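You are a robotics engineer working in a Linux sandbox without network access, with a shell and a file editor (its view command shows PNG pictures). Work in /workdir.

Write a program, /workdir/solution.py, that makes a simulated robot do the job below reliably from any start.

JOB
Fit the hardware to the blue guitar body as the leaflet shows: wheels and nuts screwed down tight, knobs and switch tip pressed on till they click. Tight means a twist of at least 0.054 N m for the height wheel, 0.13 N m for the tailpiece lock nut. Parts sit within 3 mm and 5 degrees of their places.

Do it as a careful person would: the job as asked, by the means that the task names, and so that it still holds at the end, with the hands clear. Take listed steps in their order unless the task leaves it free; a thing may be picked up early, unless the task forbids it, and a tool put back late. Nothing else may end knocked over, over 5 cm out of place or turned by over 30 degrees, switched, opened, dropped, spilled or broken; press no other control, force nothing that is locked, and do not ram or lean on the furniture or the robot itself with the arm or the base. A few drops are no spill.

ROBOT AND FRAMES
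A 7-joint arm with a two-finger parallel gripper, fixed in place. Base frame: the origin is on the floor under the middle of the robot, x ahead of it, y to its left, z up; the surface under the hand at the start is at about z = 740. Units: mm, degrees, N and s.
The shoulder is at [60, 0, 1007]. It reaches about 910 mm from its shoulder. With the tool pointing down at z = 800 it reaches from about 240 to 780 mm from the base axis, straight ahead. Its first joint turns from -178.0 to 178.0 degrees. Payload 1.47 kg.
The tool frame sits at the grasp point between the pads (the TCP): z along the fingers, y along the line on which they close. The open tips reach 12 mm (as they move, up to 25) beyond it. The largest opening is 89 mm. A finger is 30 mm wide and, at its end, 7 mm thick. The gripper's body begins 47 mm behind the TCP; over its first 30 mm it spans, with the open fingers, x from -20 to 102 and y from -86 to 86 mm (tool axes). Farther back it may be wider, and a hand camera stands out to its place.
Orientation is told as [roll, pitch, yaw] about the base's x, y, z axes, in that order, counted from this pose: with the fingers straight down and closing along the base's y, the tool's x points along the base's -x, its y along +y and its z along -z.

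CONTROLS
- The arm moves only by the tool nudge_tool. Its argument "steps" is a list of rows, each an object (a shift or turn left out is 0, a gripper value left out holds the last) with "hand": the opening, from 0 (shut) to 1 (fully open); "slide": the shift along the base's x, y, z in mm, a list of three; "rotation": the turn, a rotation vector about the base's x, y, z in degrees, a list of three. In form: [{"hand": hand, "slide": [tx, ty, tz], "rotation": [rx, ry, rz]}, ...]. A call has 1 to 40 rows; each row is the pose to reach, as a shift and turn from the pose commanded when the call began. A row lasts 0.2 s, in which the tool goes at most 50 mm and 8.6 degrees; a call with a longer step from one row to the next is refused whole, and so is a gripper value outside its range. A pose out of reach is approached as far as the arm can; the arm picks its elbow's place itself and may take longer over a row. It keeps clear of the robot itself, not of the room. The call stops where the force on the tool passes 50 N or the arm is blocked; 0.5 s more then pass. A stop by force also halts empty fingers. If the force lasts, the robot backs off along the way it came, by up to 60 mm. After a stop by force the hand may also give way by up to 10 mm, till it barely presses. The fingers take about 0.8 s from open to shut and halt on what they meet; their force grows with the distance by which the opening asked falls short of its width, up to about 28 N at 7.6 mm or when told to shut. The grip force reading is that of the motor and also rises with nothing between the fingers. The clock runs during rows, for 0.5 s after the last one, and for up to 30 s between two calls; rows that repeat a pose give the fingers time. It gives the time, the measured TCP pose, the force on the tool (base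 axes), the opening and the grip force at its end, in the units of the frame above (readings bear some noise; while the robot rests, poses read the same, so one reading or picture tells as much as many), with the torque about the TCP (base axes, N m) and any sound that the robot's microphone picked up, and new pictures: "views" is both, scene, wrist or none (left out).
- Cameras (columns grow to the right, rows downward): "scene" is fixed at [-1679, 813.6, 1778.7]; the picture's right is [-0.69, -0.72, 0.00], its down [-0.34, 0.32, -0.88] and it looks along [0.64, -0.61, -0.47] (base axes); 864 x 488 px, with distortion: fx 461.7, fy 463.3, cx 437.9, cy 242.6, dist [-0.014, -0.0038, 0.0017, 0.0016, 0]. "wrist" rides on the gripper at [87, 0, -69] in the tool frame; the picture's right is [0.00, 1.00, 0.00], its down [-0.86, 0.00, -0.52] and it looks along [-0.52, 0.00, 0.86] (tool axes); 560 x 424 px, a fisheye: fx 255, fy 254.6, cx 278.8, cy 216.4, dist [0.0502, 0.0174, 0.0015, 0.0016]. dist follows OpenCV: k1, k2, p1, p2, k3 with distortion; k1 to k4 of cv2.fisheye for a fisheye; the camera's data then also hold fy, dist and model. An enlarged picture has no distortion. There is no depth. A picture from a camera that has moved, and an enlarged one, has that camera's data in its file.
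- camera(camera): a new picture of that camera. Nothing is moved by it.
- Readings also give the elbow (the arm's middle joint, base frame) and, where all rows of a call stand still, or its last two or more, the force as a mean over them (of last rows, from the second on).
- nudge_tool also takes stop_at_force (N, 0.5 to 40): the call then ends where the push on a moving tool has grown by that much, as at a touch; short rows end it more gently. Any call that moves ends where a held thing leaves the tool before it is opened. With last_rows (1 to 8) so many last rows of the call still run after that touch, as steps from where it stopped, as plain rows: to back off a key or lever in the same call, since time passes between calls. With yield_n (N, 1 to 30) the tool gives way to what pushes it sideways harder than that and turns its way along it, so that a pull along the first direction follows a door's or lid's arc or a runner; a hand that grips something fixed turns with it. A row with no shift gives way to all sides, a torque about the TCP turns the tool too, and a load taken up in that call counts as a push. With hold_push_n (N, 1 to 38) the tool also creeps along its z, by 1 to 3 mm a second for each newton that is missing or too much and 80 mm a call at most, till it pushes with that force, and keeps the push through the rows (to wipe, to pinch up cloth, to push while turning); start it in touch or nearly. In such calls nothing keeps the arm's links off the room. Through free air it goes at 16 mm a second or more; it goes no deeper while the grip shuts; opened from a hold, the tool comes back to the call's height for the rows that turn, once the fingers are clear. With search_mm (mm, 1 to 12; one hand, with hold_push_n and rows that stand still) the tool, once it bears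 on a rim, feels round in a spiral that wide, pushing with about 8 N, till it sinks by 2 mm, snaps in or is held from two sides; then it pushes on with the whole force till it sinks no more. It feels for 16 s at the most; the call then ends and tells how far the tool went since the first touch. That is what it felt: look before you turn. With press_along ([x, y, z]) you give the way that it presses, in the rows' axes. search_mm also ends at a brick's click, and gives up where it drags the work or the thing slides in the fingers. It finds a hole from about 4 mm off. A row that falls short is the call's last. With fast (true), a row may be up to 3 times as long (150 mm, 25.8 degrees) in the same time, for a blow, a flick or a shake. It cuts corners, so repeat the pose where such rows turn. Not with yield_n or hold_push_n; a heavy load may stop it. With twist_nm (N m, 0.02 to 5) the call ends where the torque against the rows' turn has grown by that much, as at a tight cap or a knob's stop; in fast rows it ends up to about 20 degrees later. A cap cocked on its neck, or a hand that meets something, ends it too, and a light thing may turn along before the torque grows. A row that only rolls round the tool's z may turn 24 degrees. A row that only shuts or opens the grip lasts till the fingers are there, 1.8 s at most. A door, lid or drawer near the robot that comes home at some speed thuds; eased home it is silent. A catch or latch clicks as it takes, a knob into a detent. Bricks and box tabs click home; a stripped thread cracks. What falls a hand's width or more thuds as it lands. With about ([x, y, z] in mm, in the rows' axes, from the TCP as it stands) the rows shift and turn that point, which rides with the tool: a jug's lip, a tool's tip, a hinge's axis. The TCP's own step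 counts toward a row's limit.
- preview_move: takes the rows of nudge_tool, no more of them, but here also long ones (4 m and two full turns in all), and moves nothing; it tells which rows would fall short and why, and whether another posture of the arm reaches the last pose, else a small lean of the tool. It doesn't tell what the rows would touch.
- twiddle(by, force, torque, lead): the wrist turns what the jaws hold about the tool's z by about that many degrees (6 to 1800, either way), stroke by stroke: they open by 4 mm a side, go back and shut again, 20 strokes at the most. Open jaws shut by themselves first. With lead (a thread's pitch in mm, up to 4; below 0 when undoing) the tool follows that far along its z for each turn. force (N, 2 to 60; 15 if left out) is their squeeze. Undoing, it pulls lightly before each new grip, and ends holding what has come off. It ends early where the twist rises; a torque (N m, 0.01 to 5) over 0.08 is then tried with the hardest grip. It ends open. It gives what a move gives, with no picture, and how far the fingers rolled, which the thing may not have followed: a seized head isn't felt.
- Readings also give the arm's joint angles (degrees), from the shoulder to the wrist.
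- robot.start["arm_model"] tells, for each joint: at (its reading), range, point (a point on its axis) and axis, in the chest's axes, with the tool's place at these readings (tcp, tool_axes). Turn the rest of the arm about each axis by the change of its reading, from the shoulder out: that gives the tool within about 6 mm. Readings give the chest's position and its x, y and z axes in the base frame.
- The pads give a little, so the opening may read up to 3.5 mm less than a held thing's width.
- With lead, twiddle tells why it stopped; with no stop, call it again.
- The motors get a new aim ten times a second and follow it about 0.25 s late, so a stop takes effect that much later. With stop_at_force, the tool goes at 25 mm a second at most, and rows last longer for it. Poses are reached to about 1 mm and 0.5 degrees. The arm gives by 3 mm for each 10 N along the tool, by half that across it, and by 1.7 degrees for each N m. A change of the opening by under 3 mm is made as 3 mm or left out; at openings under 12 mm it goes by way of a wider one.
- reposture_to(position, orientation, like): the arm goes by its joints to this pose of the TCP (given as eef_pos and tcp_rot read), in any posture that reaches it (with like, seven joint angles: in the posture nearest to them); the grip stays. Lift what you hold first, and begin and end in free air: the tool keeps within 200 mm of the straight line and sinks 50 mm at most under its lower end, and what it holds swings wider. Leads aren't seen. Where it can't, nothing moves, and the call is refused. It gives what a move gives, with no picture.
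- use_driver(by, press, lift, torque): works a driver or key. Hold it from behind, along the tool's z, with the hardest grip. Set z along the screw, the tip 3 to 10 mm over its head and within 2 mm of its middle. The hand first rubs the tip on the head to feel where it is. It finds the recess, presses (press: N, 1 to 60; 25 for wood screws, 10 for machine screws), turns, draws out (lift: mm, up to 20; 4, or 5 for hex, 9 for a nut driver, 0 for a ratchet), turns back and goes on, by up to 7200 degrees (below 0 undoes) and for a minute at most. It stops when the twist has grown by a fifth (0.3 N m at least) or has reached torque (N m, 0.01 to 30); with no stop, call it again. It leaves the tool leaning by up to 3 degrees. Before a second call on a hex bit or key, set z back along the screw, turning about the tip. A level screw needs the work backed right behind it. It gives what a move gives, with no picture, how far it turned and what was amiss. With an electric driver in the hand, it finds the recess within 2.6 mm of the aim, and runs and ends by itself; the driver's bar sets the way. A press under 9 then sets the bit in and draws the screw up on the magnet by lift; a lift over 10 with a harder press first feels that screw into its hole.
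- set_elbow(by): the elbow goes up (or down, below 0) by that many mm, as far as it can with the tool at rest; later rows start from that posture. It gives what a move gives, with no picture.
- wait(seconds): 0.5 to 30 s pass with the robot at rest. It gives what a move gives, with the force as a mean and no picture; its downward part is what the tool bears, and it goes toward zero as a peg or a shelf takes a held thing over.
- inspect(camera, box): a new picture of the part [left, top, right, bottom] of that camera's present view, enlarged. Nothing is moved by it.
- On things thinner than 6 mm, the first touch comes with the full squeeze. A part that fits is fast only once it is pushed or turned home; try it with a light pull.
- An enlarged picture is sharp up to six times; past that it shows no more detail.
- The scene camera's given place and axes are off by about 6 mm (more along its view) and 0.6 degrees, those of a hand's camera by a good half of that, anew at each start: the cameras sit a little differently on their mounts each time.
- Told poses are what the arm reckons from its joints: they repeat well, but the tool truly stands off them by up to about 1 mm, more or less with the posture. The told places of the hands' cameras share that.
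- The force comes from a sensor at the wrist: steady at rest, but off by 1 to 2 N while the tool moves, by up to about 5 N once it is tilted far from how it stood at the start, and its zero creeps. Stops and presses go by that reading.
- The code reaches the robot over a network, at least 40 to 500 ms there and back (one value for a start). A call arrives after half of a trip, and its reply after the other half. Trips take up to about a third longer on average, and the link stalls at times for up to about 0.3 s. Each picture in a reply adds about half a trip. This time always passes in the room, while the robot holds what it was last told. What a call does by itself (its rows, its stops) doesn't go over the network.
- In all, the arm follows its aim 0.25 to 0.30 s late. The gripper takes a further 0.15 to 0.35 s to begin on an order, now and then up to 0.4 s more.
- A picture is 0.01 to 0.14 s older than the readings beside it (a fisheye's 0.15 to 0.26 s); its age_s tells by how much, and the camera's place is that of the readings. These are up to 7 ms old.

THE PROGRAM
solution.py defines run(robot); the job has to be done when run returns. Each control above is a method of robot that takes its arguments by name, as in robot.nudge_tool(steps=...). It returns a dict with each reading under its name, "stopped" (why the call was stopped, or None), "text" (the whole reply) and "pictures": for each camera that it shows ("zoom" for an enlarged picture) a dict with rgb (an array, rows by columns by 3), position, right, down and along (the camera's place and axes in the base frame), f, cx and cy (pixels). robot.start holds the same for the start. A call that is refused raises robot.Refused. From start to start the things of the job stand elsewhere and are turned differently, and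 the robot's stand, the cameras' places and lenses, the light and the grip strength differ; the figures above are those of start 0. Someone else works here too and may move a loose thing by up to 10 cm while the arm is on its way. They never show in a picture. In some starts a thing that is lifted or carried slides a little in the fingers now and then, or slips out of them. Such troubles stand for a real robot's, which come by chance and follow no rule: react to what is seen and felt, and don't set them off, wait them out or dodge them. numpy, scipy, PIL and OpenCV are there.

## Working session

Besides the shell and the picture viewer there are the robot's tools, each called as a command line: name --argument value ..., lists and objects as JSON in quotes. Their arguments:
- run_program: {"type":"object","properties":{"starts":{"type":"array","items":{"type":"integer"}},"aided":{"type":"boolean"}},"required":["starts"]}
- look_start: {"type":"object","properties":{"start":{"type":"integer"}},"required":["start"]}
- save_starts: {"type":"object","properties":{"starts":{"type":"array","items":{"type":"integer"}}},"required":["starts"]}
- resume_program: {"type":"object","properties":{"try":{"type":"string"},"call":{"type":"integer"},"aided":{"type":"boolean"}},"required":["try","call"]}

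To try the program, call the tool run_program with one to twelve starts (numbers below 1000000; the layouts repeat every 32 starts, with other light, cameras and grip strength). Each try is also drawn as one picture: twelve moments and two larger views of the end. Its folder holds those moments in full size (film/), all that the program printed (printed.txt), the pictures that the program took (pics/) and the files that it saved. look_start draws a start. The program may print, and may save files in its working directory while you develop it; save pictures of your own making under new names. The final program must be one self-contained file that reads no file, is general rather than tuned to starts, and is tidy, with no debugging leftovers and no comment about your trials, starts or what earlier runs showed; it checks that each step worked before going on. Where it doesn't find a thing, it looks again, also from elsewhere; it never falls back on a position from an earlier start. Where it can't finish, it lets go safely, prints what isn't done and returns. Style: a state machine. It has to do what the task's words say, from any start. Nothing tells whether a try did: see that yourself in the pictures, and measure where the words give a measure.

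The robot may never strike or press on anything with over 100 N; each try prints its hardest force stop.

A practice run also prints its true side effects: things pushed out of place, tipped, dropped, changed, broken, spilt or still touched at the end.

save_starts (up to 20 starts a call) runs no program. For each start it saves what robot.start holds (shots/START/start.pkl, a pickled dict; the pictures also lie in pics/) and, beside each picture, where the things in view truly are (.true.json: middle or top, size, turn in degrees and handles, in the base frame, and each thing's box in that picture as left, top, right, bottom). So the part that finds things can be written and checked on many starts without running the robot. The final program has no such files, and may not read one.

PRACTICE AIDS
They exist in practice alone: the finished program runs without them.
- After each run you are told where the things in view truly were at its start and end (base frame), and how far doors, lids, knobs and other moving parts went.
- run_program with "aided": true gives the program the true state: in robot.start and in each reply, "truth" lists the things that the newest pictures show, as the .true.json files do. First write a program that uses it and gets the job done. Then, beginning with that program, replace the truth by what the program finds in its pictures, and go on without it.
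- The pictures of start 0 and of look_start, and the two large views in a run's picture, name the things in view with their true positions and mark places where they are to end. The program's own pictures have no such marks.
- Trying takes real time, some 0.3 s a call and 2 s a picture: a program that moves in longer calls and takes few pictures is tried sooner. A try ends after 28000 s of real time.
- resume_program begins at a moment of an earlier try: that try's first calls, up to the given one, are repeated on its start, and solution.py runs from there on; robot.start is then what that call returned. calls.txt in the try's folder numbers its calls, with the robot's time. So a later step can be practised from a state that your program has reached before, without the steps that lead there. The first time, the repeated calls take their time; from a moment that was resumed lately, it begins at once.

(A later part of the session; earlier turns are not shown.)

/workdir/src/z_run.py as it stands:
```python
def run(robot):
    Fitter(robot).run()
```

```bash
cd /workdir
grep -n "" runs/027_start111/calls.txt | awk '$2>728 && $2<812' | head -40; grep -c "" runs/027_start111/calls.txt; for s in 96 97 98 99 100 103 104 105 107 109 110 111; do echo "== $s"; ./lg 027_start$s | grep SCREW | sed 's/twiddle//g; s/tightness[^|]*|//' | cut -c1-260; done
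```

```text
239:239 728.5 s nudge_tool
240:240 730.6 s nudge_tool
241:241 733.4 s nudge_tool
242:242 735.5 s nudge_tool
243:243 737.4 s nudge_tool
244:244 739.4 s nudge_tool
245:245 802.9 s twiddle
246:246 804.8 s nudge_tool
247:247 806.8 s nudge_tool
248:248 810.3 s nudge_tool
249:249 811.6 s set_elbow
321
== 96
[215 561s] SCREW height wheel |  2.17 0.60 TQ 380.00 |  1.36 0.60 TQ 1.00 | 
[258 747s] SCREW height wheel |  2.08 0.52 TQ 396.00 |  1.24 0.52 TQ 1.00 |
[489 1394s] SCREW lock nut |  1.00 18.79 TQ 63.00 |  1.00 18.75 TQ 47.00 |  1.00 18.72 TQ 47.00 |  1.00 18.69 TQ 47.00 |  1.00 18.66 TQ 47.00 |  1.00 18.64 TQ 47.00 |  1.00 18.51 TQ 340.00 |  1.00 18.50 None 277.00 | *** Trouble in SCREW: the lock nut does not
[527 1770s] SCREW lock nut |  1.00 18.53 TQ 1.00 |  1.00 18.53 TQ 1.00 | 
[561 1858s] SCREW lock nut |  1.00 18.87 TQ 83.00 |  1.00 18.87 TQ 1.00 |
== 97
[349 967s] SCREW height wheel |*** Trouble in SCREW: row 1 steps farther than a row can; nothing moved |
[366 1058s] SCREW height wheel |  2.63 0.97 TQ 332.00 |  1.88 0.94 TQ 17.00 | 
[404 1174s] SCREW height wheel |  2.57 0.00 None 925.00 |  1.00 0 None 360.00 |  1.00 0 TQ 123.00 |  1.00 0 TQ 1.00 |
[515 1540s] SCREW lock nut |*** Trouble in SCREW: row 1 steps farther than a row can; nothing moved |
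== 98
[213 580s] SCREW height wheel |  3.00 0.12 TQ 1012.00 |  1.00 0.00 None 360.00 |*** Trouble in SCREW: row 1 steps farther than a row can; nothing moved |
== 99
[259 774s] SCREW height wheel |  2.69 0 None 968.00 |  1.00 0 TQ 188.00 |  1.00 0 TQ 252.00 |  1.00 0 TQ 1.00 | 
[306 991s] SCREW height wheel | !! 309 stopped: the grip shut on nothing |  3.00 13.76 the grip shut on nothing 0.00 | !! 311 stopped: the jaws are shut, and hold nothing |  3.00 13.76 the jaws are shut, and hold nothing 0.00 | !! 313 stopped: the jaws are shu
[363 1112s] SCREW height wheel |  2.89 0.00 None 1041.00 |  1.00 0 None 360.00 |  1.00 0 TQ 45.00 |  1.00 0 TQ 1.00 |
[441 1416s] SCREW lock nut |  1.00 18.82 TQ 93.00 |  1.00 18.65 TQ 193.00 |  1.00 18.56 TQ 222.00 |  1.00 18.51 None 300.00 |  1.00 18.51 TQ 1.00 |  1.00 18.51 TQ 1.00 | 
[506 1883s] SCREW lock nut |  1.00 18.56 TQ 84.00 |  1.00 18.50 TQ 334.00 |  1.00 18.50 TQ 241.00 |  1.00 18.50 TQ 278.00 |  1.00 18.50 TQ 333.00 |  1.00 18.50 TQ 45.00 |  1.00 18.50 TQ 127.00 |  1.00 18.50 TQ 128.00 |*** Trouble in SCREW: the lock nut does no
== 100
[216 657s] SCREW height wheel |*** Trouble in SCREW: row 1 steps farther than a row can; nothing moved |
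[233 751s] SCREW height wheel |  3.00 1.35 TQ 331.00 |  2.43 1.35 TQ 2.00 | 
[275 882s] SCREW height wheel |  1.71 0.34 TQ 367.00 |  1.00 0.34 TQ 2.00 |
[354 1173s] SCREW lock nut |*** Trouble in SCREW: row 1 steps farther than a row can; nothing moved |
[371 1269s] SCREW lock nut |*** Trouble in SCREW: row 1 steps farther than a row can; nothing moved |
[391 1372s] SCREW lock nut |  2.53 20.44 TQ 41.00 |  2.44 20.34 TQ 44.00 |  2.34 20.25 TQ 44.00 |  2.25 20.17 TQ 36.00 |  2.17 20.08 TQ 44.00 |  2.08 19.96 TQ 54.00 |  1.96 19.96 TQ 1.00 | 
[455 1601s] SCREW lock nut |  1.00 18.59 TQ 63.00 |  1.00 18.57 TQ 47.00 |  1.00 18.56 TQ 47.00 |  1.00 18.55 TQ 92.00 |  1.00 18.53 TQ 134.00 |  1.00 18.50 None 360.00 |  1.00 18.50 TQ 1.00 |  1.00 18.50 TQ 1.00 |
== 103
[237 686s] SCREW height wheel |  1.80 0.39 TQ 367.00 |  1.06 0.39 TQ 2.00 | 
[278 878s] SCREW height wheel |  1.63 0.26 TQ 393.00 |  1.00 0.26 TQ 1.00 |
[389 1249s] SCREW lock nut |  1.00 18.64 TQ 85.00 |  1.00 18.51 TQ 340.00 |  1.00 18.51 TQ 1.00 | 
[426 1529s] SCREW lock nut | !! 429 stopped: the grip shut on nothing |  3.00 23.71 the grip shut on nothing 150.00 | !! 431 stopped: the jaws are shut, and hold nothing |  3.00 23.71 the jaws are shut, and hold nothing 0.00 | !! 433 stopped: the jaws are shut
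[511 1730s] SCREW lock nut |  1.00 18.76 TQ 83.00 |  1.00 18.76 TQ 1.00 |
== 104
[231 636s] SCREW height wheel |  1.00 0.00 None 360.00 |  1.00 0 TQ 1.00 |  1.00 0 TQ 1.00 | 
[275 825s] SCREW height wheel |  2.03 0.50 TQ 394.00 |  1.21 0.50 TQ 1.00 |
[393 1185s] SCREW lock nut |  1.00 18.83 TQ 54.00 |  1.00 18.82 TQ 11.00 | 
[448 1445s] SCREW lock nut |  1.00 18.68 TQ 83.00 |  1.00 18.60 TQ 153.00 |  1.00 18.60 TQ 1.00 |
== 105
[246 649s] SCREW height wheel |  1.54 0.23 TQ 380.00 |  1.00 0.23 TQ 1.00 | 
[285 832s] SCREW height wheel |  3.00 4.14 TQ 8.00 |  3.00 1.33 TQ 396.00 |  2.39 1.32 TQ 1.00 |
== 107
[415 1178s] SCREW height wheel |  1.00 0.00 None 360.00 |  1.00 0 TQ 51.00 |  1.00 0 TQ 1.00 | 
[459 1380s] SCREW height wheel |  2.07 0.52 TQ 393.00 |  1.24 0.52 TQ 1.00 |
[579 1782s] SCREW lock nut |  1.00 18.75 TQ 162.00 |  1.00 18.74 TQ 10.00 | 
[616 2017s] SCREW lock nut |  1.00 18.56 TQ 83.00 |  1.00 18.56 TQ 1.00 |
== 109
[245 675s] SCREW height wheel |  1.00 0.00 None 360.00 |  1.00 0 TQ 1.00 |  1.00 0 TQ 1.00 | 
[297 875s] SCREW height wheel |  1.00 0.00 None 360.00 |  1.00 0 None 360.00 |  1.00 0 None 360.00 |*** Trouble in SCREW: row 1 steps farther than a row can; nothing moved |
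== 110
[218 601s] SCREW height wheel |  1.94 0.48 TQ 368.00 |  1.19 0.48 TQ 1.00 | 
[259 787s] SCREW height wheel |  1.02 0.00 None 368.00 |  1.00 0 TQ 11.00 |  1.00 0 TQ 2.00 |
[352 1104s] SCREW lock nut |  1.00 18.50 TQ 44.00 |  1.00 18.50 TQ 1.00 | 
[411 1383s] SCREW lock nut |*** Trouble in SCREW: row 1 steps farther than a row can; nothing moved |
== 111
[242 736s] SCREW height wheel |*** Trouble in SCREW: row 1 steps farther than a row can; nothing moved |
```

```bash
cd /workdir; echo 96; ./lg 027_start96 | grep -A2 "HOVER pickup ring" | cut -c1-330; echo 100;  ./lg 027_start100 | grep -A2 "HOVER pickup ring" | cut -c1-330; echo 107; ./lg 027_start107 | sed -n '4,9p' | cut -c1-900;  ./lg 027_start107 | grep -A30 "PICK switch tip" | head -16| cut -c1-420; grep inspect runs/027_start107/log.txt | tr '\n' '|'; echo 104; ./lg 027_start104 | grep -A30 "PICK switch tip" | cut -c1-420
```

```text
96
[641 2177s] HOVER pickup ring | in hand [0.11 0.08 0.01] 0.59 free [-0.16 0.17 0.54] -0.18 true [ 0.1 -1. 0.5] 1 | place [ 0.74 -0.36 0. ] 0.66 277.60 | poke (0, 0) off [0.09 0.19] touch 6.60 [-0.7 0.8 -0.1] | lowered 6.60 room 0.00 [-0.7 0.8 -0.1] |
[648 2193s] CHECK pickup ring | check [ 0.24 -0.21 2.18] 0.56 0.16 0.88 3 |*** The pickup ring does not sit at its place | plan [11.4 1. 46.8] T0 true [-0.5 0. 0.2] 0 |
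[661 2206s] SHOVE pickup ring |*** Trouble in SHOVE: there is no room to take the pickup ring |
100
[565 2125s] HOVER pickup ring | in hand [ 0.05 -0.19 0. ] 0.38 free [ 0.06 -0.18 0.3 ] -0.44 true [0.2 0. 0.8] 2 | place [ 0.1 -0.49 -0. ] 0.61 278.60 | poke (0, 0) off [-0.56 0.14] touch 5.94 [ 0.1 -0.1 -0.3] | lowered 5.94 room 0.50 [ 0.1 -0.1 -0.3] |
[572 2143s] CHECK pickup ring | check [ 0.3 0.01 -0.11] 0.41 0.03 0.92 3 | plan [-405.6 -0.4 11.9] T0 true [ 0.5 -0.6 -1.3] 0 |
[587 2168s] PICK pickup ring | before grasp [-0.17 -0.3 0.01] 0.75 500.00 | gripped 45.50 of 46.00 F [ 0.3 -0.2 -0.3] lean 0.00 |
[594 2188s] HOVER pickup ring | in hand [0.57 0.04 0. ] 0.63 free [0.41 0.08 0.45] -0.11 true [ 0.1 0.5 -0.4] 2 | place [-0.49 0.42 0. ] 0.67 279.60 | poke (0, 0) off [-0.18 0.47] touch 6.36 [ 0.3 0. -0.5] | lowered 0.66 room 7.00 [0.2 0.1 1.9] |
[603 2210s] CHECK pickup ring | check [1.2 0.43 1.86] 1.08 0.37 0.94 3 |*** The pickup ring does not sit at its place |
[616 2227s] SEARCH pickup ring |*** Trouble in SEARCH: no pickup ring is to be seen |
107
[40 89s] SURVEY rss 189 cpu 3 | found black knob [292.6 53. 7.7] T0 | found lock nut [280.9 7. 5.5] T0 | found black knob [266.7 192. -5.4] T0 | found lock nut [329.7 -10.1 5.3] T0 | found gold humbucker [-366.2 -109.6 13.6] T0 | found amber knob [245.8 53.8 7.3] T0 | found black humbucker [-312.3 129.4 13.9] T0 | found tailpiece [-466.3 138.2 -8.2] T0 | found spacer [-460.6 -66.3 -7.5] T0 | found amber knob [152.9 187.7 -5.6] T0 | found bridge [-461.8 -102.8 -5.8] T0 | plan [-460.6 -66.3 -7.5] T0 |
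[325 970s] SHOVE spacer |*** Trouble in SHOVE: there is no room to take the spacer |
[325 970s] RECOVER spacer |
[337 1003s] SEARCH spacer | plan [274.1 -68.8 12.5] T0 true [-0. -1. -0.8] 0 |
[346 1021s] PICK spacer rss 192 cpu 369 | before grasp [ 0.01 -0.13 -0. ] 0.88 93.60 | gripped 12.70 of 13.00 F [-0.3 0. 0. ] lean 0.00 |
[352 1038s] HOVER spacer | in hand [0.97 0.29 0. ] 0.75 free [ 1.18 0.31 -0.25] 0.48 true [-0.3 0.8 0.5] 0 | place [-0.2 0.35 -0. ] 0.89 82.40 | poke (0, 0) off [-0.1 0.32] touch 22.32 [-0.4 0.2 0. ] | lowered -0.07 room 23.00 [-0.2 -0.1 0.3] |
[929 2902s] PICK switch tip | before grasp [0.08 0.1 0. ] 0.91 55.30 | gripped 9.70 of 10.00 F [-0.7 0.1 0.6] lean 0.00 |
[935 2927s] RESTAGE switch tip | set down short 0.67 lean 0.00 T 88.90 [341.08 10.82 25.82] | plan [345.1 -1. 4.7] T89 true [-0. -0.4 -0. ] 89 |
[946 2954s] PICK switch tip | before grasp [0.99 0.49 0. ] 0.89 47.60 | ground -0.63 True | gripped 9.20 of 10.00 F [-1.3 0.1 0.2] lean 55.00 |
[953 2978s] HOVER switch tip | in hand [-0. 0.22 -0.19] 0.80 free [-0.39 0.31 -0.08] -0.78 true [-1.9 1. -0.1] 1 | place [ 0.68 -0.23 -0.44] 0.67 299.60 | poke (0, 0) off [0.1 0.38] touch 21.83 [-1. 0.5 1.3] push 21.73 [-0.6 1.8 3. ] | poke (1.1, 0) off [ 1.31 -0.71] touch 21.65 [-0.9 0.5 1.1] push 20.19 [ 0.9 -2. 0.4] push 16.74 [ 1.8 -1.3 -0.3] | lowered 11.45 room 5.50 [-0.2 -1.6 3.2] |
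[974 3024s] PRESS switch tip | press touch 5.82 | press 20 5.82 [-0.3 0.7 0.6] 0 | press 29 5.72 [-7.5 -0.4 18. ] 0 | press 38 5.72 [-3. 0.2 5.8] 0 |
[985 3065s] CHECK switch tip | check [-0.07 -0.25 0.75] 0.25 0 0.18 3 |*** The switch tip does not sit at its place |
[998 3085s] SEARCH switch tip | plan [-99.5 105.1 51.8] T180 true [ 0.4 -0.1 -0.1] 180 |
[1135 3459s] PICK switch tip | before grasp [ 0.98 -0.52 -0. ] 0.92 49.00 | gripped 9.70 of 10.00 F [-1.1 0.6 0.8] lean 60.00 |
[1141 3484s] RESTAGE switch tip | set down short 1.34 lean 0.00 T 119.87 [-221.05 0.82 27.11] | plan [-223.3 -4.9 4.9] T89 true [ 0.4 -0.9 -0. ] 89 |
[1154 3514s] PICK switch tip | before grasp [-0.79 -0.11 0. ] 0.89 48.30 | ground -1.12 True | gripped 9.70 of 10.00 F [-1. 0.7 0.1] lean 55.00 |
[1161 3534s] HOVER switch tip | in hand [0. 0.09 0.34] 0.76 free [0.16 0.13 0.3 ] 0.38 true [-0. 0.8 0. ] 1 | place [ 0.39 -0.19 -0.6 ] 0.63 318.60 | poke (0, 0) off [-0.38 0.1 ] touch 22.21 [-1.3 0.4 1.3] push 21.95 [-1.5 0.4 0.7] | poke (1.1, 0) off [1.65 0.24] touch 22.09 [-1.3 0.2 0.6] push 21.67 [-1.1 0.3 6.3] | poke (-1.1, 0) off [-1.49 0.93] touch 19.61 [-2. 0.5 3.4] push 17.53 [ 0.4 -1.9 2.5] | lowered 17.03 
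[1181 3575s] PRESS switch tip | press touch 17.12 | !! 1184 heard: snap | press 20 11.02 [-6.8 -0.1 17.6] 1 |
[1186 3594s] CHECK switch tip | check [ 0.07 -0.98 0.74] 0.07 0 0.57 3 |
[1193 3604s] INSPECT switch tip rss 208 cpu 543 |
[1195 3607s] CHECK bridge | check [-0.18 -0.88 0.45] 0.43 0.11 0.66 3 |
[1202 3620s] INSPECT bridge rss 208 cpu 544 |
  inspect spacer 0.00 0.00|  inspect spacer 0.00 0.00|  inspect height wheel 0.32 46.00|  inspect height wheel 0.49 28.00|  inspect tailpiece 0.82 203.60|  inspect bridge 0.33 465.48|  inspect lock nut 0.41 169.50|  inspect lock nut 0.30 171.00|  inspect black humbucker 0.53 580.40|  inspect gold humbucker 0.33 494.40|  inspect pickup ring 0.64 434.00|  inspect pickup ring 0.46 590.00|  inspect amber knob 0.52 186.42|  inspect amber knob 0.70 182.26|  inspect black knob 0.66 179.40|  inspect black knob 0.61 75.40|  inspect switch ring 0.47 180.00|  inspect switch tip 0.47 55.30|104
[783 2357s] PICK switch tip | before grasp [-0.28 0.34 0. ] 0.90 48.30 | ground -0.79 True | gripped 9.70 of 10.00 F [ 1.2 0.6 -0.1] lean 55.00 |
[789 2377s] HOVER switch tip | in hand [-0. -0.05 -0.61] 0.63 free [-1.32 -0.12 -0.49] -1.10 | place [ 0.73 -0.12 -0.98] 0.62 322.60 | poke (0, 0) off [0.18 0.04] touch 22.04 [0.7 0.7 0.5] push 22.12 [ 0.7 0.7 -0.2] | poke (1.1, 0) off [1.5 0.78] touch 21.92 [0.7 0.8 0.9] push 22.12 [1.1 0.8 0.1] | poke (-1.1, 0) off [-0.77 0.74] touch 21.90 [0.9 0.6 0.6] push 22.00 [0.7 1. 0.1] | poke (2.2, 0) off [3.44 0.36] touch 
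[817 2423s] PRESS switch tip | press touch 5.70 | press 20 5.70 [0.9 0.5 1.3] 0 | press 29 5.60 [-1.5 -5.3 16.3] 0 | press 38 5.60 [ 0. -0.8 4.1] 0 |
[828 2463s] CHECK switch tip | check [-0.28 -0.21 0.5 ] 0.65 0 0.16 3 |*** The switch tip does not sit at its place | plan [-101.3 95.9 50. ] T99 |
[847 2486s] PICK switch tip | before grasp [0.11 0.35 0. ] 0.69 54.60 | gripped 9.20 of 10.00 F [0.8 0.5 0.3] lean 0.00 |
[854 2505s] RESTAGE switch tip | set down short 0.25 lean 0.00 T 98.60 [-236.46 -10.89 26.17] | plan [-222.1 -10.5 4.8] T89 |
[868 2533s] PICK switch tip | before grasp [-0.5 0.37 0. ] 0.91 48.30 | ground -0.96 True | gripped 9.70 of 10.00 F [1.3 0.7 0.1] lean 55.00 |
[874 2553s] HOVER switch tip | in hand [-0. -0.12 0.17] 0.72 free [-0.84 -0.13 0.41] -0.81 | place [-0.49 0.01 0.03] 0.63 322.30 | poke (0, 0) off [ 0.2 -0.11] touch 22.00 [0.9 1. 1.3] push 21.82 [1.3 1.2 0.1] | poke (1.1, 0) off [2.46 0.16] touch 21.74 [1. 1.1 0.8] push 21.51 [-0.4 1.8 1.1] | poke (-1.1, 0) off [-0.68 -0.07] touch 19.62 [0.8 0.9 3.2] push 18.60 [0.1 1.7 4.4] | lowered 16.46 room 7.50 [0.7 1.7 0.5] |
[895 2592s] PRESS switch tip | press touch 16.60 | !! 898 heard: snap | press 20 14.10 [1.1 0.9 0. ] 1 |
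[900 2609s] CHECK switch tip | check [-0.6 -0.5 0.51] 0.97 0 0.72 3 |
[908 2619s] INSPECT switch tip rss 193 cpu 243 |
[910 2622s] CHECK tailpiece | check [-1.27 -0.54 0.02] 2.26 0.12 0.73 3 |
[917 2634s] INSPECT tailpiece rss 193 cpu 244 |
[917 2634s] CHECK bridge | check [-1.04 -0.57 -0.21] 1.96 0.09 0.61 3 |
[927 2648s] INSPECT bridge rss 193 cpu 245 |
[927 2648s] CHECK switch ring | check [-1.14 -0.66 -0.31] 0.27 0 0.80 3 |
[936 2661s] INSPECT switch ring rss 193 cpu 245 |
```

```bash
cd /workdir; echo 105; ./lg 027_start105 | grep bridge | tail -n +2| cut -c1-250 | head -14; echo 104; ./lg 027_start104 | grep bridge | tail -n +2| cut -c1-250; echo 99; ./lg 027_start99 | grep -B2 -A2 "SCREW height wheel | !!" | cut -c1-330; echo 103;  ./lg 027_start103 | grep -B2 -A4 "SCREW lock nut | !!" | cut -c1-330
```

```text
105
[326 1032s] PICK bridge | before grasp [-0.32 0.42 -0. ] 0.77 411.48 | gripped 13.50 of 13.30 F [ 2.1 -1. 1.2] lean 30.06 |
[333 1053s] RESTAGE bridge | set down short 3.37 lean 54.00 T 36.04 [-243.01 -18.2 30.86] | plan [-217.5 -8.9 6.2] T89 true [-0.4 -0.9 -0.4] 90 |
[343 1075s] PICK bridge | before grasp [ 0.16 -0.15 -0. ] 0.71 425.88 | gripped 13.50 of 13.30 F [ 0. -0.4 0.4] lean 0.66 |
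[349 1092s] RESTAGE bridge | set down short 0.79 lean 6.00 T 84.14 [-226.71 -11.44 30.04] | plan [-225.1 -10.4 6.4] T89 true [ 0.1 -0.5 -0.6] 90 |
[360 1116s] PICK bridge | before grasp [-0.06 -0.31 -0. ] 0.77 418.68 | gripped 13.50 of 13.30 F [-0.4 -1. -0.1] lean 1.02 |
[367 1136s] RESTAGE bridge | set down short 0.19 lean 6.00 T 83.78 [-226.71 -11.44 30.03] | plan [-224.6 -9.1 6.7] T90 true [-0.1 -1. -0.9] 90 |
[381 1163s] PICK bridge | before grasp [-0.09 -0.32 -0. ] 0.76 418.68 | gripped 13.50 of 13.30 F [-0.4 -0.6 -0.1] lean 0.14 |
[388 1183s] RESTAGE bridge | set down short 1.25 lean 6.00 T 83.76 [-226.71 -11.44 29.91] | plan [-225.7 -10.1 6.4] T89 true [-0.2 -1.1 -0.6] 90 |
[403 1210s] PICK bridge | before grasp [-0.36 -0.11 -0. ] 0.74 418.68 | gripped 13.50 of 13.30 F [-0.2 -0.7 -0.1] lean 0.82 |
[410 1231s] RESTAGE bridge | set down short 0.72 lean 6.00 T 83.88 [-226.71 -11.44 29.93] | plan [-224.5 -9.5 6.2] T89 true [-0.8 -0.9 -0.4] 90 |
[423 1256s] PICK bridge | before grasp [-0.09 -0.23 -0. ] 0.68 418.68 | gripped 13.50 of 13.30 F [-0.1 -0.8 0. ] lean 1.33 |
[430 1277s] RESTAGE bridge | set down short 0.92 lean 6.00 T 83.87 [-226.71 -11.44 29.92] | plan [-224.8 -9.9 6.1] T89 true [-0.4 -0.2 -0.3] 90 |
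[445 1304s] PICK bridge | before grasp [-0.35 0.14 -0. ] 0.72 418.68 | gripped 13.50 of 13.30 F [-0.3 -1. -0.2] lean 1.06 |
[452 1324s] RESTAGE bridge | set down short 0.46 lean 6.00 T 83.84 [-226.71 -11.44 29.95] | plan [-224.3 -9.4 6.2] T90 true [ 0.2 -0.7 -0.4] 90 |
104
[315 1012s] PICK bridge | before grasp [-0.07 0.06 -0. ] 0.74 484.20 |*** Trouble in PICK: the fingers met something on their way to the bridge |
[319 1027s] RECOVER bridge | plan [-280.8 -192.9 -6.6] T0 true [ 0.4 -0.9 0.7] 0 |
[331 1046s] PICK bridge | before grasp [0.03 0.18 0. ] 0.69 483.48 |*** Trouble in PICK: the fingers met something on their way to the bridge |
[335 1058s] RECOVER bridge | plan [-280.9 -192.6 -6.6] T0 true [ 0.2 -1.2 0.7] 0 |
[346 1080s] PICK bridge | before grasp [-0.14 -0.35 0. ] 0.74 484.92 |*** Trouble in PICK: the fingers met something on their way to the bridge |
[349 1090s] RECOVER bridge | plan [-280.8 -192.7 -6.8] T0 true [ 0.3 -1. 0.9] 0 |
[357 1105s] PICK bridge | before grasp [-0.25 0.27 0. ] 0.68 481.32 | gripped 13.20 of 12.80 F [ 0.6 0. -0.1] lean 0.00 |
[364 1124s] HOVER bridge | in hand [0.32 0.1 0. ] 0.63 free [-0.38 0.14 0.87] 0.57 true [0.7 0.4 0.2] 0 | place [-0.31 0.38 0. ] 0.87 74.20 | poke (0, 0) off [ 0.32 -0.24] touch 15.69 [ 0.8 0.1 -0.7] | lowered 6.79 room 9.50 [0.8 0.3 0.4] |
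[373 1144s] CHECK bridge | check [-0.05 0.09 0.09] 0.66 0.05 0.69 3 | plan [ 229.7 -149.3 5.8] T0 true [-0.3 -1.5 -0.7] 0 |
[917 2634s] CHECK bridge | check [-1.04 -0.57 -0.21] 1.96 0.09 0.61 3 |
[927 2648s] INSPECT bridge rss 193 cpu 245 |
99
[289 949s] PICK height wheel | before grasp [-0.2 0.1 0. ] 0.71 103.00 | gripped 17.90 of 17.70 F [ 0. 0.6 -0.2] lean 0.00 |
[296 969s] HOVER height wheel | in hand [1.98 0.02 0. ] 0.70 free [1.44 0.03 0.48] 0.48 true [-0.5 -0.6 1.8] 1 | place [-0.08 0.11 -0. ] 0.85 60.50 | poke (0, 0) off [-0.19 -0.73] touch 17.55 [-0.4 0.7 0.4] push 17.34 [-0.5 1. 6.6] | poke (1.1, 0) off [-1.15 -0.07] touch 15.57 [-4.3 5.8 0.6] | lowered 13.76 room 16.50 [-1.6 3.2 
[306 991s] SCREW height wheel | !! 309 stopped: the grip shut on nothing | twiddle 3.00 13.76 the grip shut on nothing 0.00 | !! 311 stopped: the jaws are shut, and hold nothing | twiddle 3.00 13.76 the jaws are shut, and hold nothing 0.00 | !! 313 stopped: the jaws are shut, and hold nothing | twiddle 3.00 13.76 the jaws are sh
[329 1037s] RECOVER height wheel |
[330 1040s] CHECK height wheel | check [-0.09 0.05 13.3 ] 0.18 0 0.10 3 |*** The height wheel does not sit at its place | plan [ 53.7 -37.4 50.1] T0 true [ 0.4 0.6 -0.4] 0 |
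103
[414 1498s] PICK lock nut | before grasp [-0.5 -0.16 0. ] 0.68 164.50 | gripped 16.50 of 16.70 F [-0.5 0. 0.7] lean 0.00 |
[420 1516s] HOVER lock nut | in hand [ 1.96 -0.03 0. ] 0.59 free [ 0.69 -0.03 1.23] -0.99 true [-0.3 0.7 1.4] 0 | place [0.05 0.23 0. ] 0.77 41.40 | poke (0, 0) off [ 0.29 -0.22] touch 24.13 [-0.7 -0.1 0.8] | lowered 24.13 room 6.50 [-0.7 -0.1 1.2] |
[426 1529s] SCREW lock nut | !! 429 stopped: the grip shut on nothing | twiddle 3.00 23.71 the grip shut on nothing 150.00 | !! 431 stopped: the jaws are shut, and hold nothing | twiddle 3.00 23.71 the jaws are shut, and hold nothing 0.00 | !! 433 stopped: the jaws are shut, and hold nothing | twiddle 3.00 23.71 the jaws are shu
[449 1592s] RECOVER lock nut |
[450 1594s] CHECK lock nut | check [0.26 0.18 4.76] 0.59 0 0.09 3 |*** The lock nut does not sit at its place | plan [105.3 -54.4 54. ] T89 true [-0.1 -0.8 -2. ] 90 |
[463 1614s] PICK lock nut | before grasp [-0.53 -2.49 -0. ] 0.65 137.00 | plan [105.2 -55.3 51.5] T90 true [ 0.6 -0.3 0.5] 90 |
[474 1641s] PICK lock nut | before grasp [ 0.46 -1.25 -0. ] 0.74 138.50 | gripped 15.60 of 16.70 F [-0.7 -1.2 -1.5] lean 60.00 |
```

```bash
cd /workdir && wc -l src/* && cat mk.sh && cat src/e_arm.py
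```

```text
    93 src/a_geom.py
    96 src/b_shape.py
   189 src/c_vision.py
   151 src/d_parts.py
   213 src/e_arm.py
   140 src/f_world.py
    86 src/g_eyes.py
    74 src/h_body.py
   154 src/i_find.py
   174 src/j_scout.py
   252 src/k_plan.py
   483 src/m_fit.py
     2 src/z_run.py
  2107 total
#!/bin/bash
# usage: mk.sh [dev program]  -> solution.py   (no argument: the final program, '# DEV' lines stripped)
cd /workdir
python3 - "$@" <<'P'
import glob,sys,ast
dev=sys.argv[1:]
files=sorted(glob.glob('src/[a-y]_*.py'))+(['devrun.py']+dev if dev else ['src/z_run.py'])
text='\n\n\n'.join(open(f).read().strip('\n') for f in files)+'\n'
if not dev: text=''.join(l for l in text.splitlines(True) if not l.rstrip().endswith('# DEV'))
ast.parse(text); open('solution.py','w').write(text)
P
# ---------------------------------------------------------------- the arm and its hand

FINGERS_DOWN = np.diag([-1.0, 1.0, -1.0])
FULL_OPENING = 88.9
PAD_SETBACK = 1.5


def tip_reach(opening):
    """How far the finger tips stand beyond the TCP; they swing on links."""
    return math.sqrt(55.0 ** 2 - (opening / 2 - 9) ** 2) - 29.9


def hand_axes(yaw, lean=(0, 0, 0)):
    """Tool axes with the camera's side towards a bearing, then leaned by a rotation vector in degrees."""
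    return spin(np.radians(lean)) @ turn(Z, yaw + 180) @ FINGERS_DOWN


def yaw_and_lean(R):
    lean = swing(-Z, R[:, 2])
    return bearing(lean.T @ R[:, 0]), turn_vector(lean)


def hand_boxes(opening):
    """The hand as boxes (low corner, high corner) in tool axes: each finger from its tip up, then the rest."""
    tip, y = tip_reach(opening), opening / 2
    finger = [((-15, y, tip - 40), (15, y + 2, tip - PAD_SETBACK)), ((-16, y + 2, tip - 42), (16, y + 7, tip)),
              ((-9, y + 7, tip - 36), (9, y + 14, tip - 10)), ((-18, y + 1, tip - 54), (18, y + 24, tip - 36)),
              ((-18, min(y + 1, 12), -77), (18, y + 41, tip - 50))]
    mirrored = [((low[0], -high[1], low[2]), (high[0], -low[1], high[2])) for low, high in finger]
    rest = [((-20, -48, -77), (102, 48, -47)), ((-40, -58, -150), (106, 58, -77)), ((-46, -46, -290), (46, 46, -150))]
    return np.array(finger + mirrored + rest, float)


def behind_hand(points, eye, opening):
    """Which points (tool axes) the fingers or the palm hide from an eye."""
    boxes = np.vstack([hand_boxes(opening)[:10], [((-20, -48, -77), (20, 48, -47))]])
    rays = (points - eye)[..., None, :]
    rays = np.where(np.abs(rays) < 1e-9, 1e-9, rays)
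    a, b = (boxes[:, 0] - eye) / rays, (boxes[:, 1] - eye) / rays
    enter, leave = np.minimum(a, b).max(-1), np.maximum(a, b).min(-1)
    return ((enter < leave) & (enter < 1) & (leave > 0)).any(-1)


def finger_edges(opening):
    """The sides of the finger ends as the hand's camera sees them, in tool axes."""
    tip, rows = tip_reach(opening), []
    for side in (1, -1):
        for x, y, low, high in ((15, 6.8, -10, -3), (-15, 0.2, -28, -4)):
            faces = (X, side * Y) if x > 0 else (-X, -side * Y)
            rows += [[x, side * (opening / 2 + y), tip + z, *Z, *faces[0], *faces[1], 0] for z in np.linspace(low, high, 15)]
    return Edges(rows)


def box_points(low, high, spacing):
    """Points on the faces of a box."""
    ticks = [np.linspace(a, b, int((b - a) / spacing) + 2) for a, b in zip(low, high)]
    grid = np.stack(np.meshgrid(*ticks), -1).reshape(-1, 3)
    return grid[(np.isclose(grid, low) | np.isclose(grid, high)).any(1)]


@functools.lru_cache(maxsize=None)
def hand_points(opening):
    """Points on the finger ends, and points on the rest of the hand."""
    boxes = hand_boxes(opening)
    ends = [0, 1, 2, 5, 6, 7]
    return (np.vstack([box_points(*boxes[i], 3.5) for i in ends]),
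            np.vstack([box_points(*box, 14) for i, box in enumerate(boxes) if i not in ends]))


class Trouble(Exception):
    """A step did not work as planned."""


class Arm:
    """Moves the tool, and knows which poses the joints allow."""

    def __init__(self, robot):
        self.robot = robot
        model = robot.start["arm_model"]
        chest = Pose(robot.start["chest position"], np.array(robot.start["chest axes"]).T)
        self.zero, self.limits = np.array(model["at"]), np.array(model["range"])
        self.points, self.axes = chest @ np.array(model["point"]), unit(np.array(model["axis"]) @ chest.R.T)
        self.shoulder = self.points[1]
        self.bias, self.clicks = np.zeros(3), 0
        self.note(robot.start, Pose())
        self.home = self.tool

    def note(self, reply, aim):
        """Takes in a reply. The tool lands within a millimetre of its aim; a larger gap means that the aim has moved."""
        axes = Rotation.from_euler("xyz", reply["tcp_rot"], degrees=True).as_matrix() @ FINGERS_DOWN
        self.tool = Pose(reply["eef_pos"] - self.bias, axes)
        shift, twist = self.tool.p - aim.p, turn_vector(axes @ aim.R.T)
        shift *= np.where(np.abs(shift) > 1.1, 1, 0.2)
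        twist *= 1 if np.abs(twist).max() > 0.7 else 0.2
        self.aim = Pose(aim.p + shift, spin(np.radians(twist)) @ aim.R)
        self.joints = np.array(reply["joint angles"])
        self.opening, self.squeeze = reply["gripper_width"], reply["finger_force"]
        self.force, self.torque = np.array(reply["contact_force"]), np.array(reply["wrist_torque"])
        self.stopped = reply["stopped"]
        self.clicks += any(line.startswith("heard") and ("snap" in line or "click" in line) for line in reply["text"].splitlines())

    def chain(self, joints):
        """The tool's pose, and the joints' points and axes, at given readings."""
        link, points, axes = Pose(), [], []
        for point, axis, change in zip(self.points, self.axes, np.radians(joints - self.zero)):
            points.append(link @ point)
            axes.append(link.R @ axis)
            R = spin(axis * change)
            link = link @ Pose(point - R @ point, R)
        return link @ self.home, np.array(points), np.array(axes)

    def azimuth(self, point):
        return bearing(point - self.shoulder)

    def roll_of(self, pose):
        """About the last joint's reading for a pose."""
        return wrap(self.azimuth(pose.p - 247 * pose.axis) - yaw_and_lean(pose.R)[0])

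    def posture(self, pose, margin=6.0):
        """Joint readings for a pose with the elbow up and room to spare, or None."""
        if np.linalg.norm(pose.p - 247 * pose.axis - self.shoulder) > 725:
            return None
        q = np.array([self.azimuth(pose.p - 247 * pose.axis), 0, 0, 105, 0, 75, self.roll_of(pose)], float)
        freedom = np.array([1, 1, 0.02, 1, 1, 1, 1])
        for _ in range(25):
            tool, points, axes = self.chain(q)
            error = np.r_[pose.p - tool.p, 200 * cv2.Rodrigues(pose.R @ tool.R.T)[0].ravel()]
            if np.linalg.norm(error) < 1:
                spare = np.minimum(q - self.limits[:, 0], self.limits[:, 1] - q).min()
                bent = np.linalg.norm(points[5] - self.shoulder) < 641
                return q if spare > margin and bent and q[5] > 12 else None
            J = np.vstack([np.cross(axes, tool.p - points).T, 200 * axes.T])
            step = np.degrees(freedom * (J.T @ np.linalg.solve(J * freedom @ J.T + 50 * np.eye(6), error)))
            q += step * min(1, 25 / np.abs(step).max())
        return None

    def between(self, start, end, share):
        """A pose on the straight way between two, turning the way that the last joint allows."""
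        (yaw0, lean0), (yaw1, lean1) = yaw_and_lean(start.R), yaw_and_lean(end.R)
        sweep = wrap(self.azimuth(end.p - 247 * end.axis) - self.azimuth(start.p - 247 * start.axis))
        twist = sweep - (self.roll_of(end) - self.roll_of(start))
        if abs(wrap(yaw1 - yaw0)) < 15:
            twist = wrap(yaw1 - yaw0)
        return Pose(start.p + share * (end.p - start.p), hand_axes(yaw0 + share * twist, lean0 + share * (lean1 - lean0)))

    def way(self, poses, stride=40.0):
        """Poses a row apart that lead from the tool through the given ones."""
        rows = [self.aim]
        for end in poses:
            start = rows[-1]
            fine = [self.between(start, end, share) for share in np.linspace(0, 1, 5)]
            turned = sum(np.linalg.norm(turn_vector(b.R @ a.R.T)) for a, b in zip(fine, fine[1:]))
            count = math.ceil(max(np.linalg.norm(end.p - start.p) / stride, turned / 7.5, 1))
            rows += [self.between(start, end, (i + 1) / count) for i in range(count)]
        return rows[1:]

    def send(self, poses, opening=None, **options):
        """One call, with a row for each pose."""
        start = self.aim
        rows = [{"slide": (pose.p - start.p).tolist(), "rotation": turn_vector(pose.R @ start.R.T).tolist()} for pose in poses]
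        if opening is not None:
            rows[0]["hand"] = float(np.clip(opening / FULL_OPENING, 0, 1))
        self.note(self.robot.nudge_tool(steps=rows, **options), poses[-1])

    def move(self, *poses, opening=None, stride=40.0):
        """Goes through poses in free air."""
        left = self.way(poses, stride)
        while left:
            count = 1
            while count < min(len(left), 39) and np.linalg.norm(turn_vector(left[count].R @ self.aim.R.T)) < 170:
                count += 1
            self.send(left[:count] + [left[count - 1]], opening)
            if self.stopped or np.linalg.norm(self.tool.p - left[count - 1].p) > 12:
                raise Trouble(f"the arm did not get where it was sent ({self.stopped})")
            left, opening = left[count:], None

    def raise_elbow(self):
        """Rolls of the tool make the elbow sink sideways; this brings it back up."""
        upright = self.posture(self.tool, 0)
        if upright is not None and np.abs(self.joints - upright)[[2, 4]].max() > 20:
            self.note(self.robot.set_elbow(by=300), self.aim)

    def untangle(self):
        """Brings the joints back to their usual posture, well above the bench, if they have strayed from it."""
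        self.raise_elbow()
        high = Pose([*self.tool.p[:2], max(self.tool.p[2], self.shoulder[2] - 40)], self.tool.R)
        usual = self.posture(self.tool, 0)
        if usual is None or np.abs(self.joints - usual).max() > 45:
            self.send(self.way([high])[:40])
            azimuth = self.azimuth(self.tool.p)
            rest = Pose(self.shoulder + 400 * heading(azimuth) + 60 * Z, hand_axes(azimuth))
            reply = self.robot.reposture_to(position=(rest.p + self.bias).tolist(), orientation=[0, 0, wrap(azimuth + 180)],
                                            like=self.posture(rest, 0).tolist())
            self.note(reply, rest)

    def grip(self, opening):
        self.send([self.aim] * 3, opening)

    def feel(self, shift, force, stride=1.0, twist=0.0, about=None):
        """Moves by a shift till something pushes back; tells whether it did. twist: degrees about an upright through a point."""
        count = int(np.clip(math.ceil(np.linalg.norm(shift) / stride), 1, 40))
        shares = (np.arange(count) + 1) / count
        about = self.aim.p if about is None else about
        self.send([self.aim.turned(turn(Z, twist * s), about).shifted(shift * s) for s in shares], stop_at_force=force)
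        return bool(self.stopped)

    def twiddle(self, **options):
        """Turns what the jaws hold; tells how many degrees the fingers rolled."""
        reply = self.robot.twiddle(**options)
        self.note(reply, self.aim)
        return abs(reply["fingers rolled"])
```

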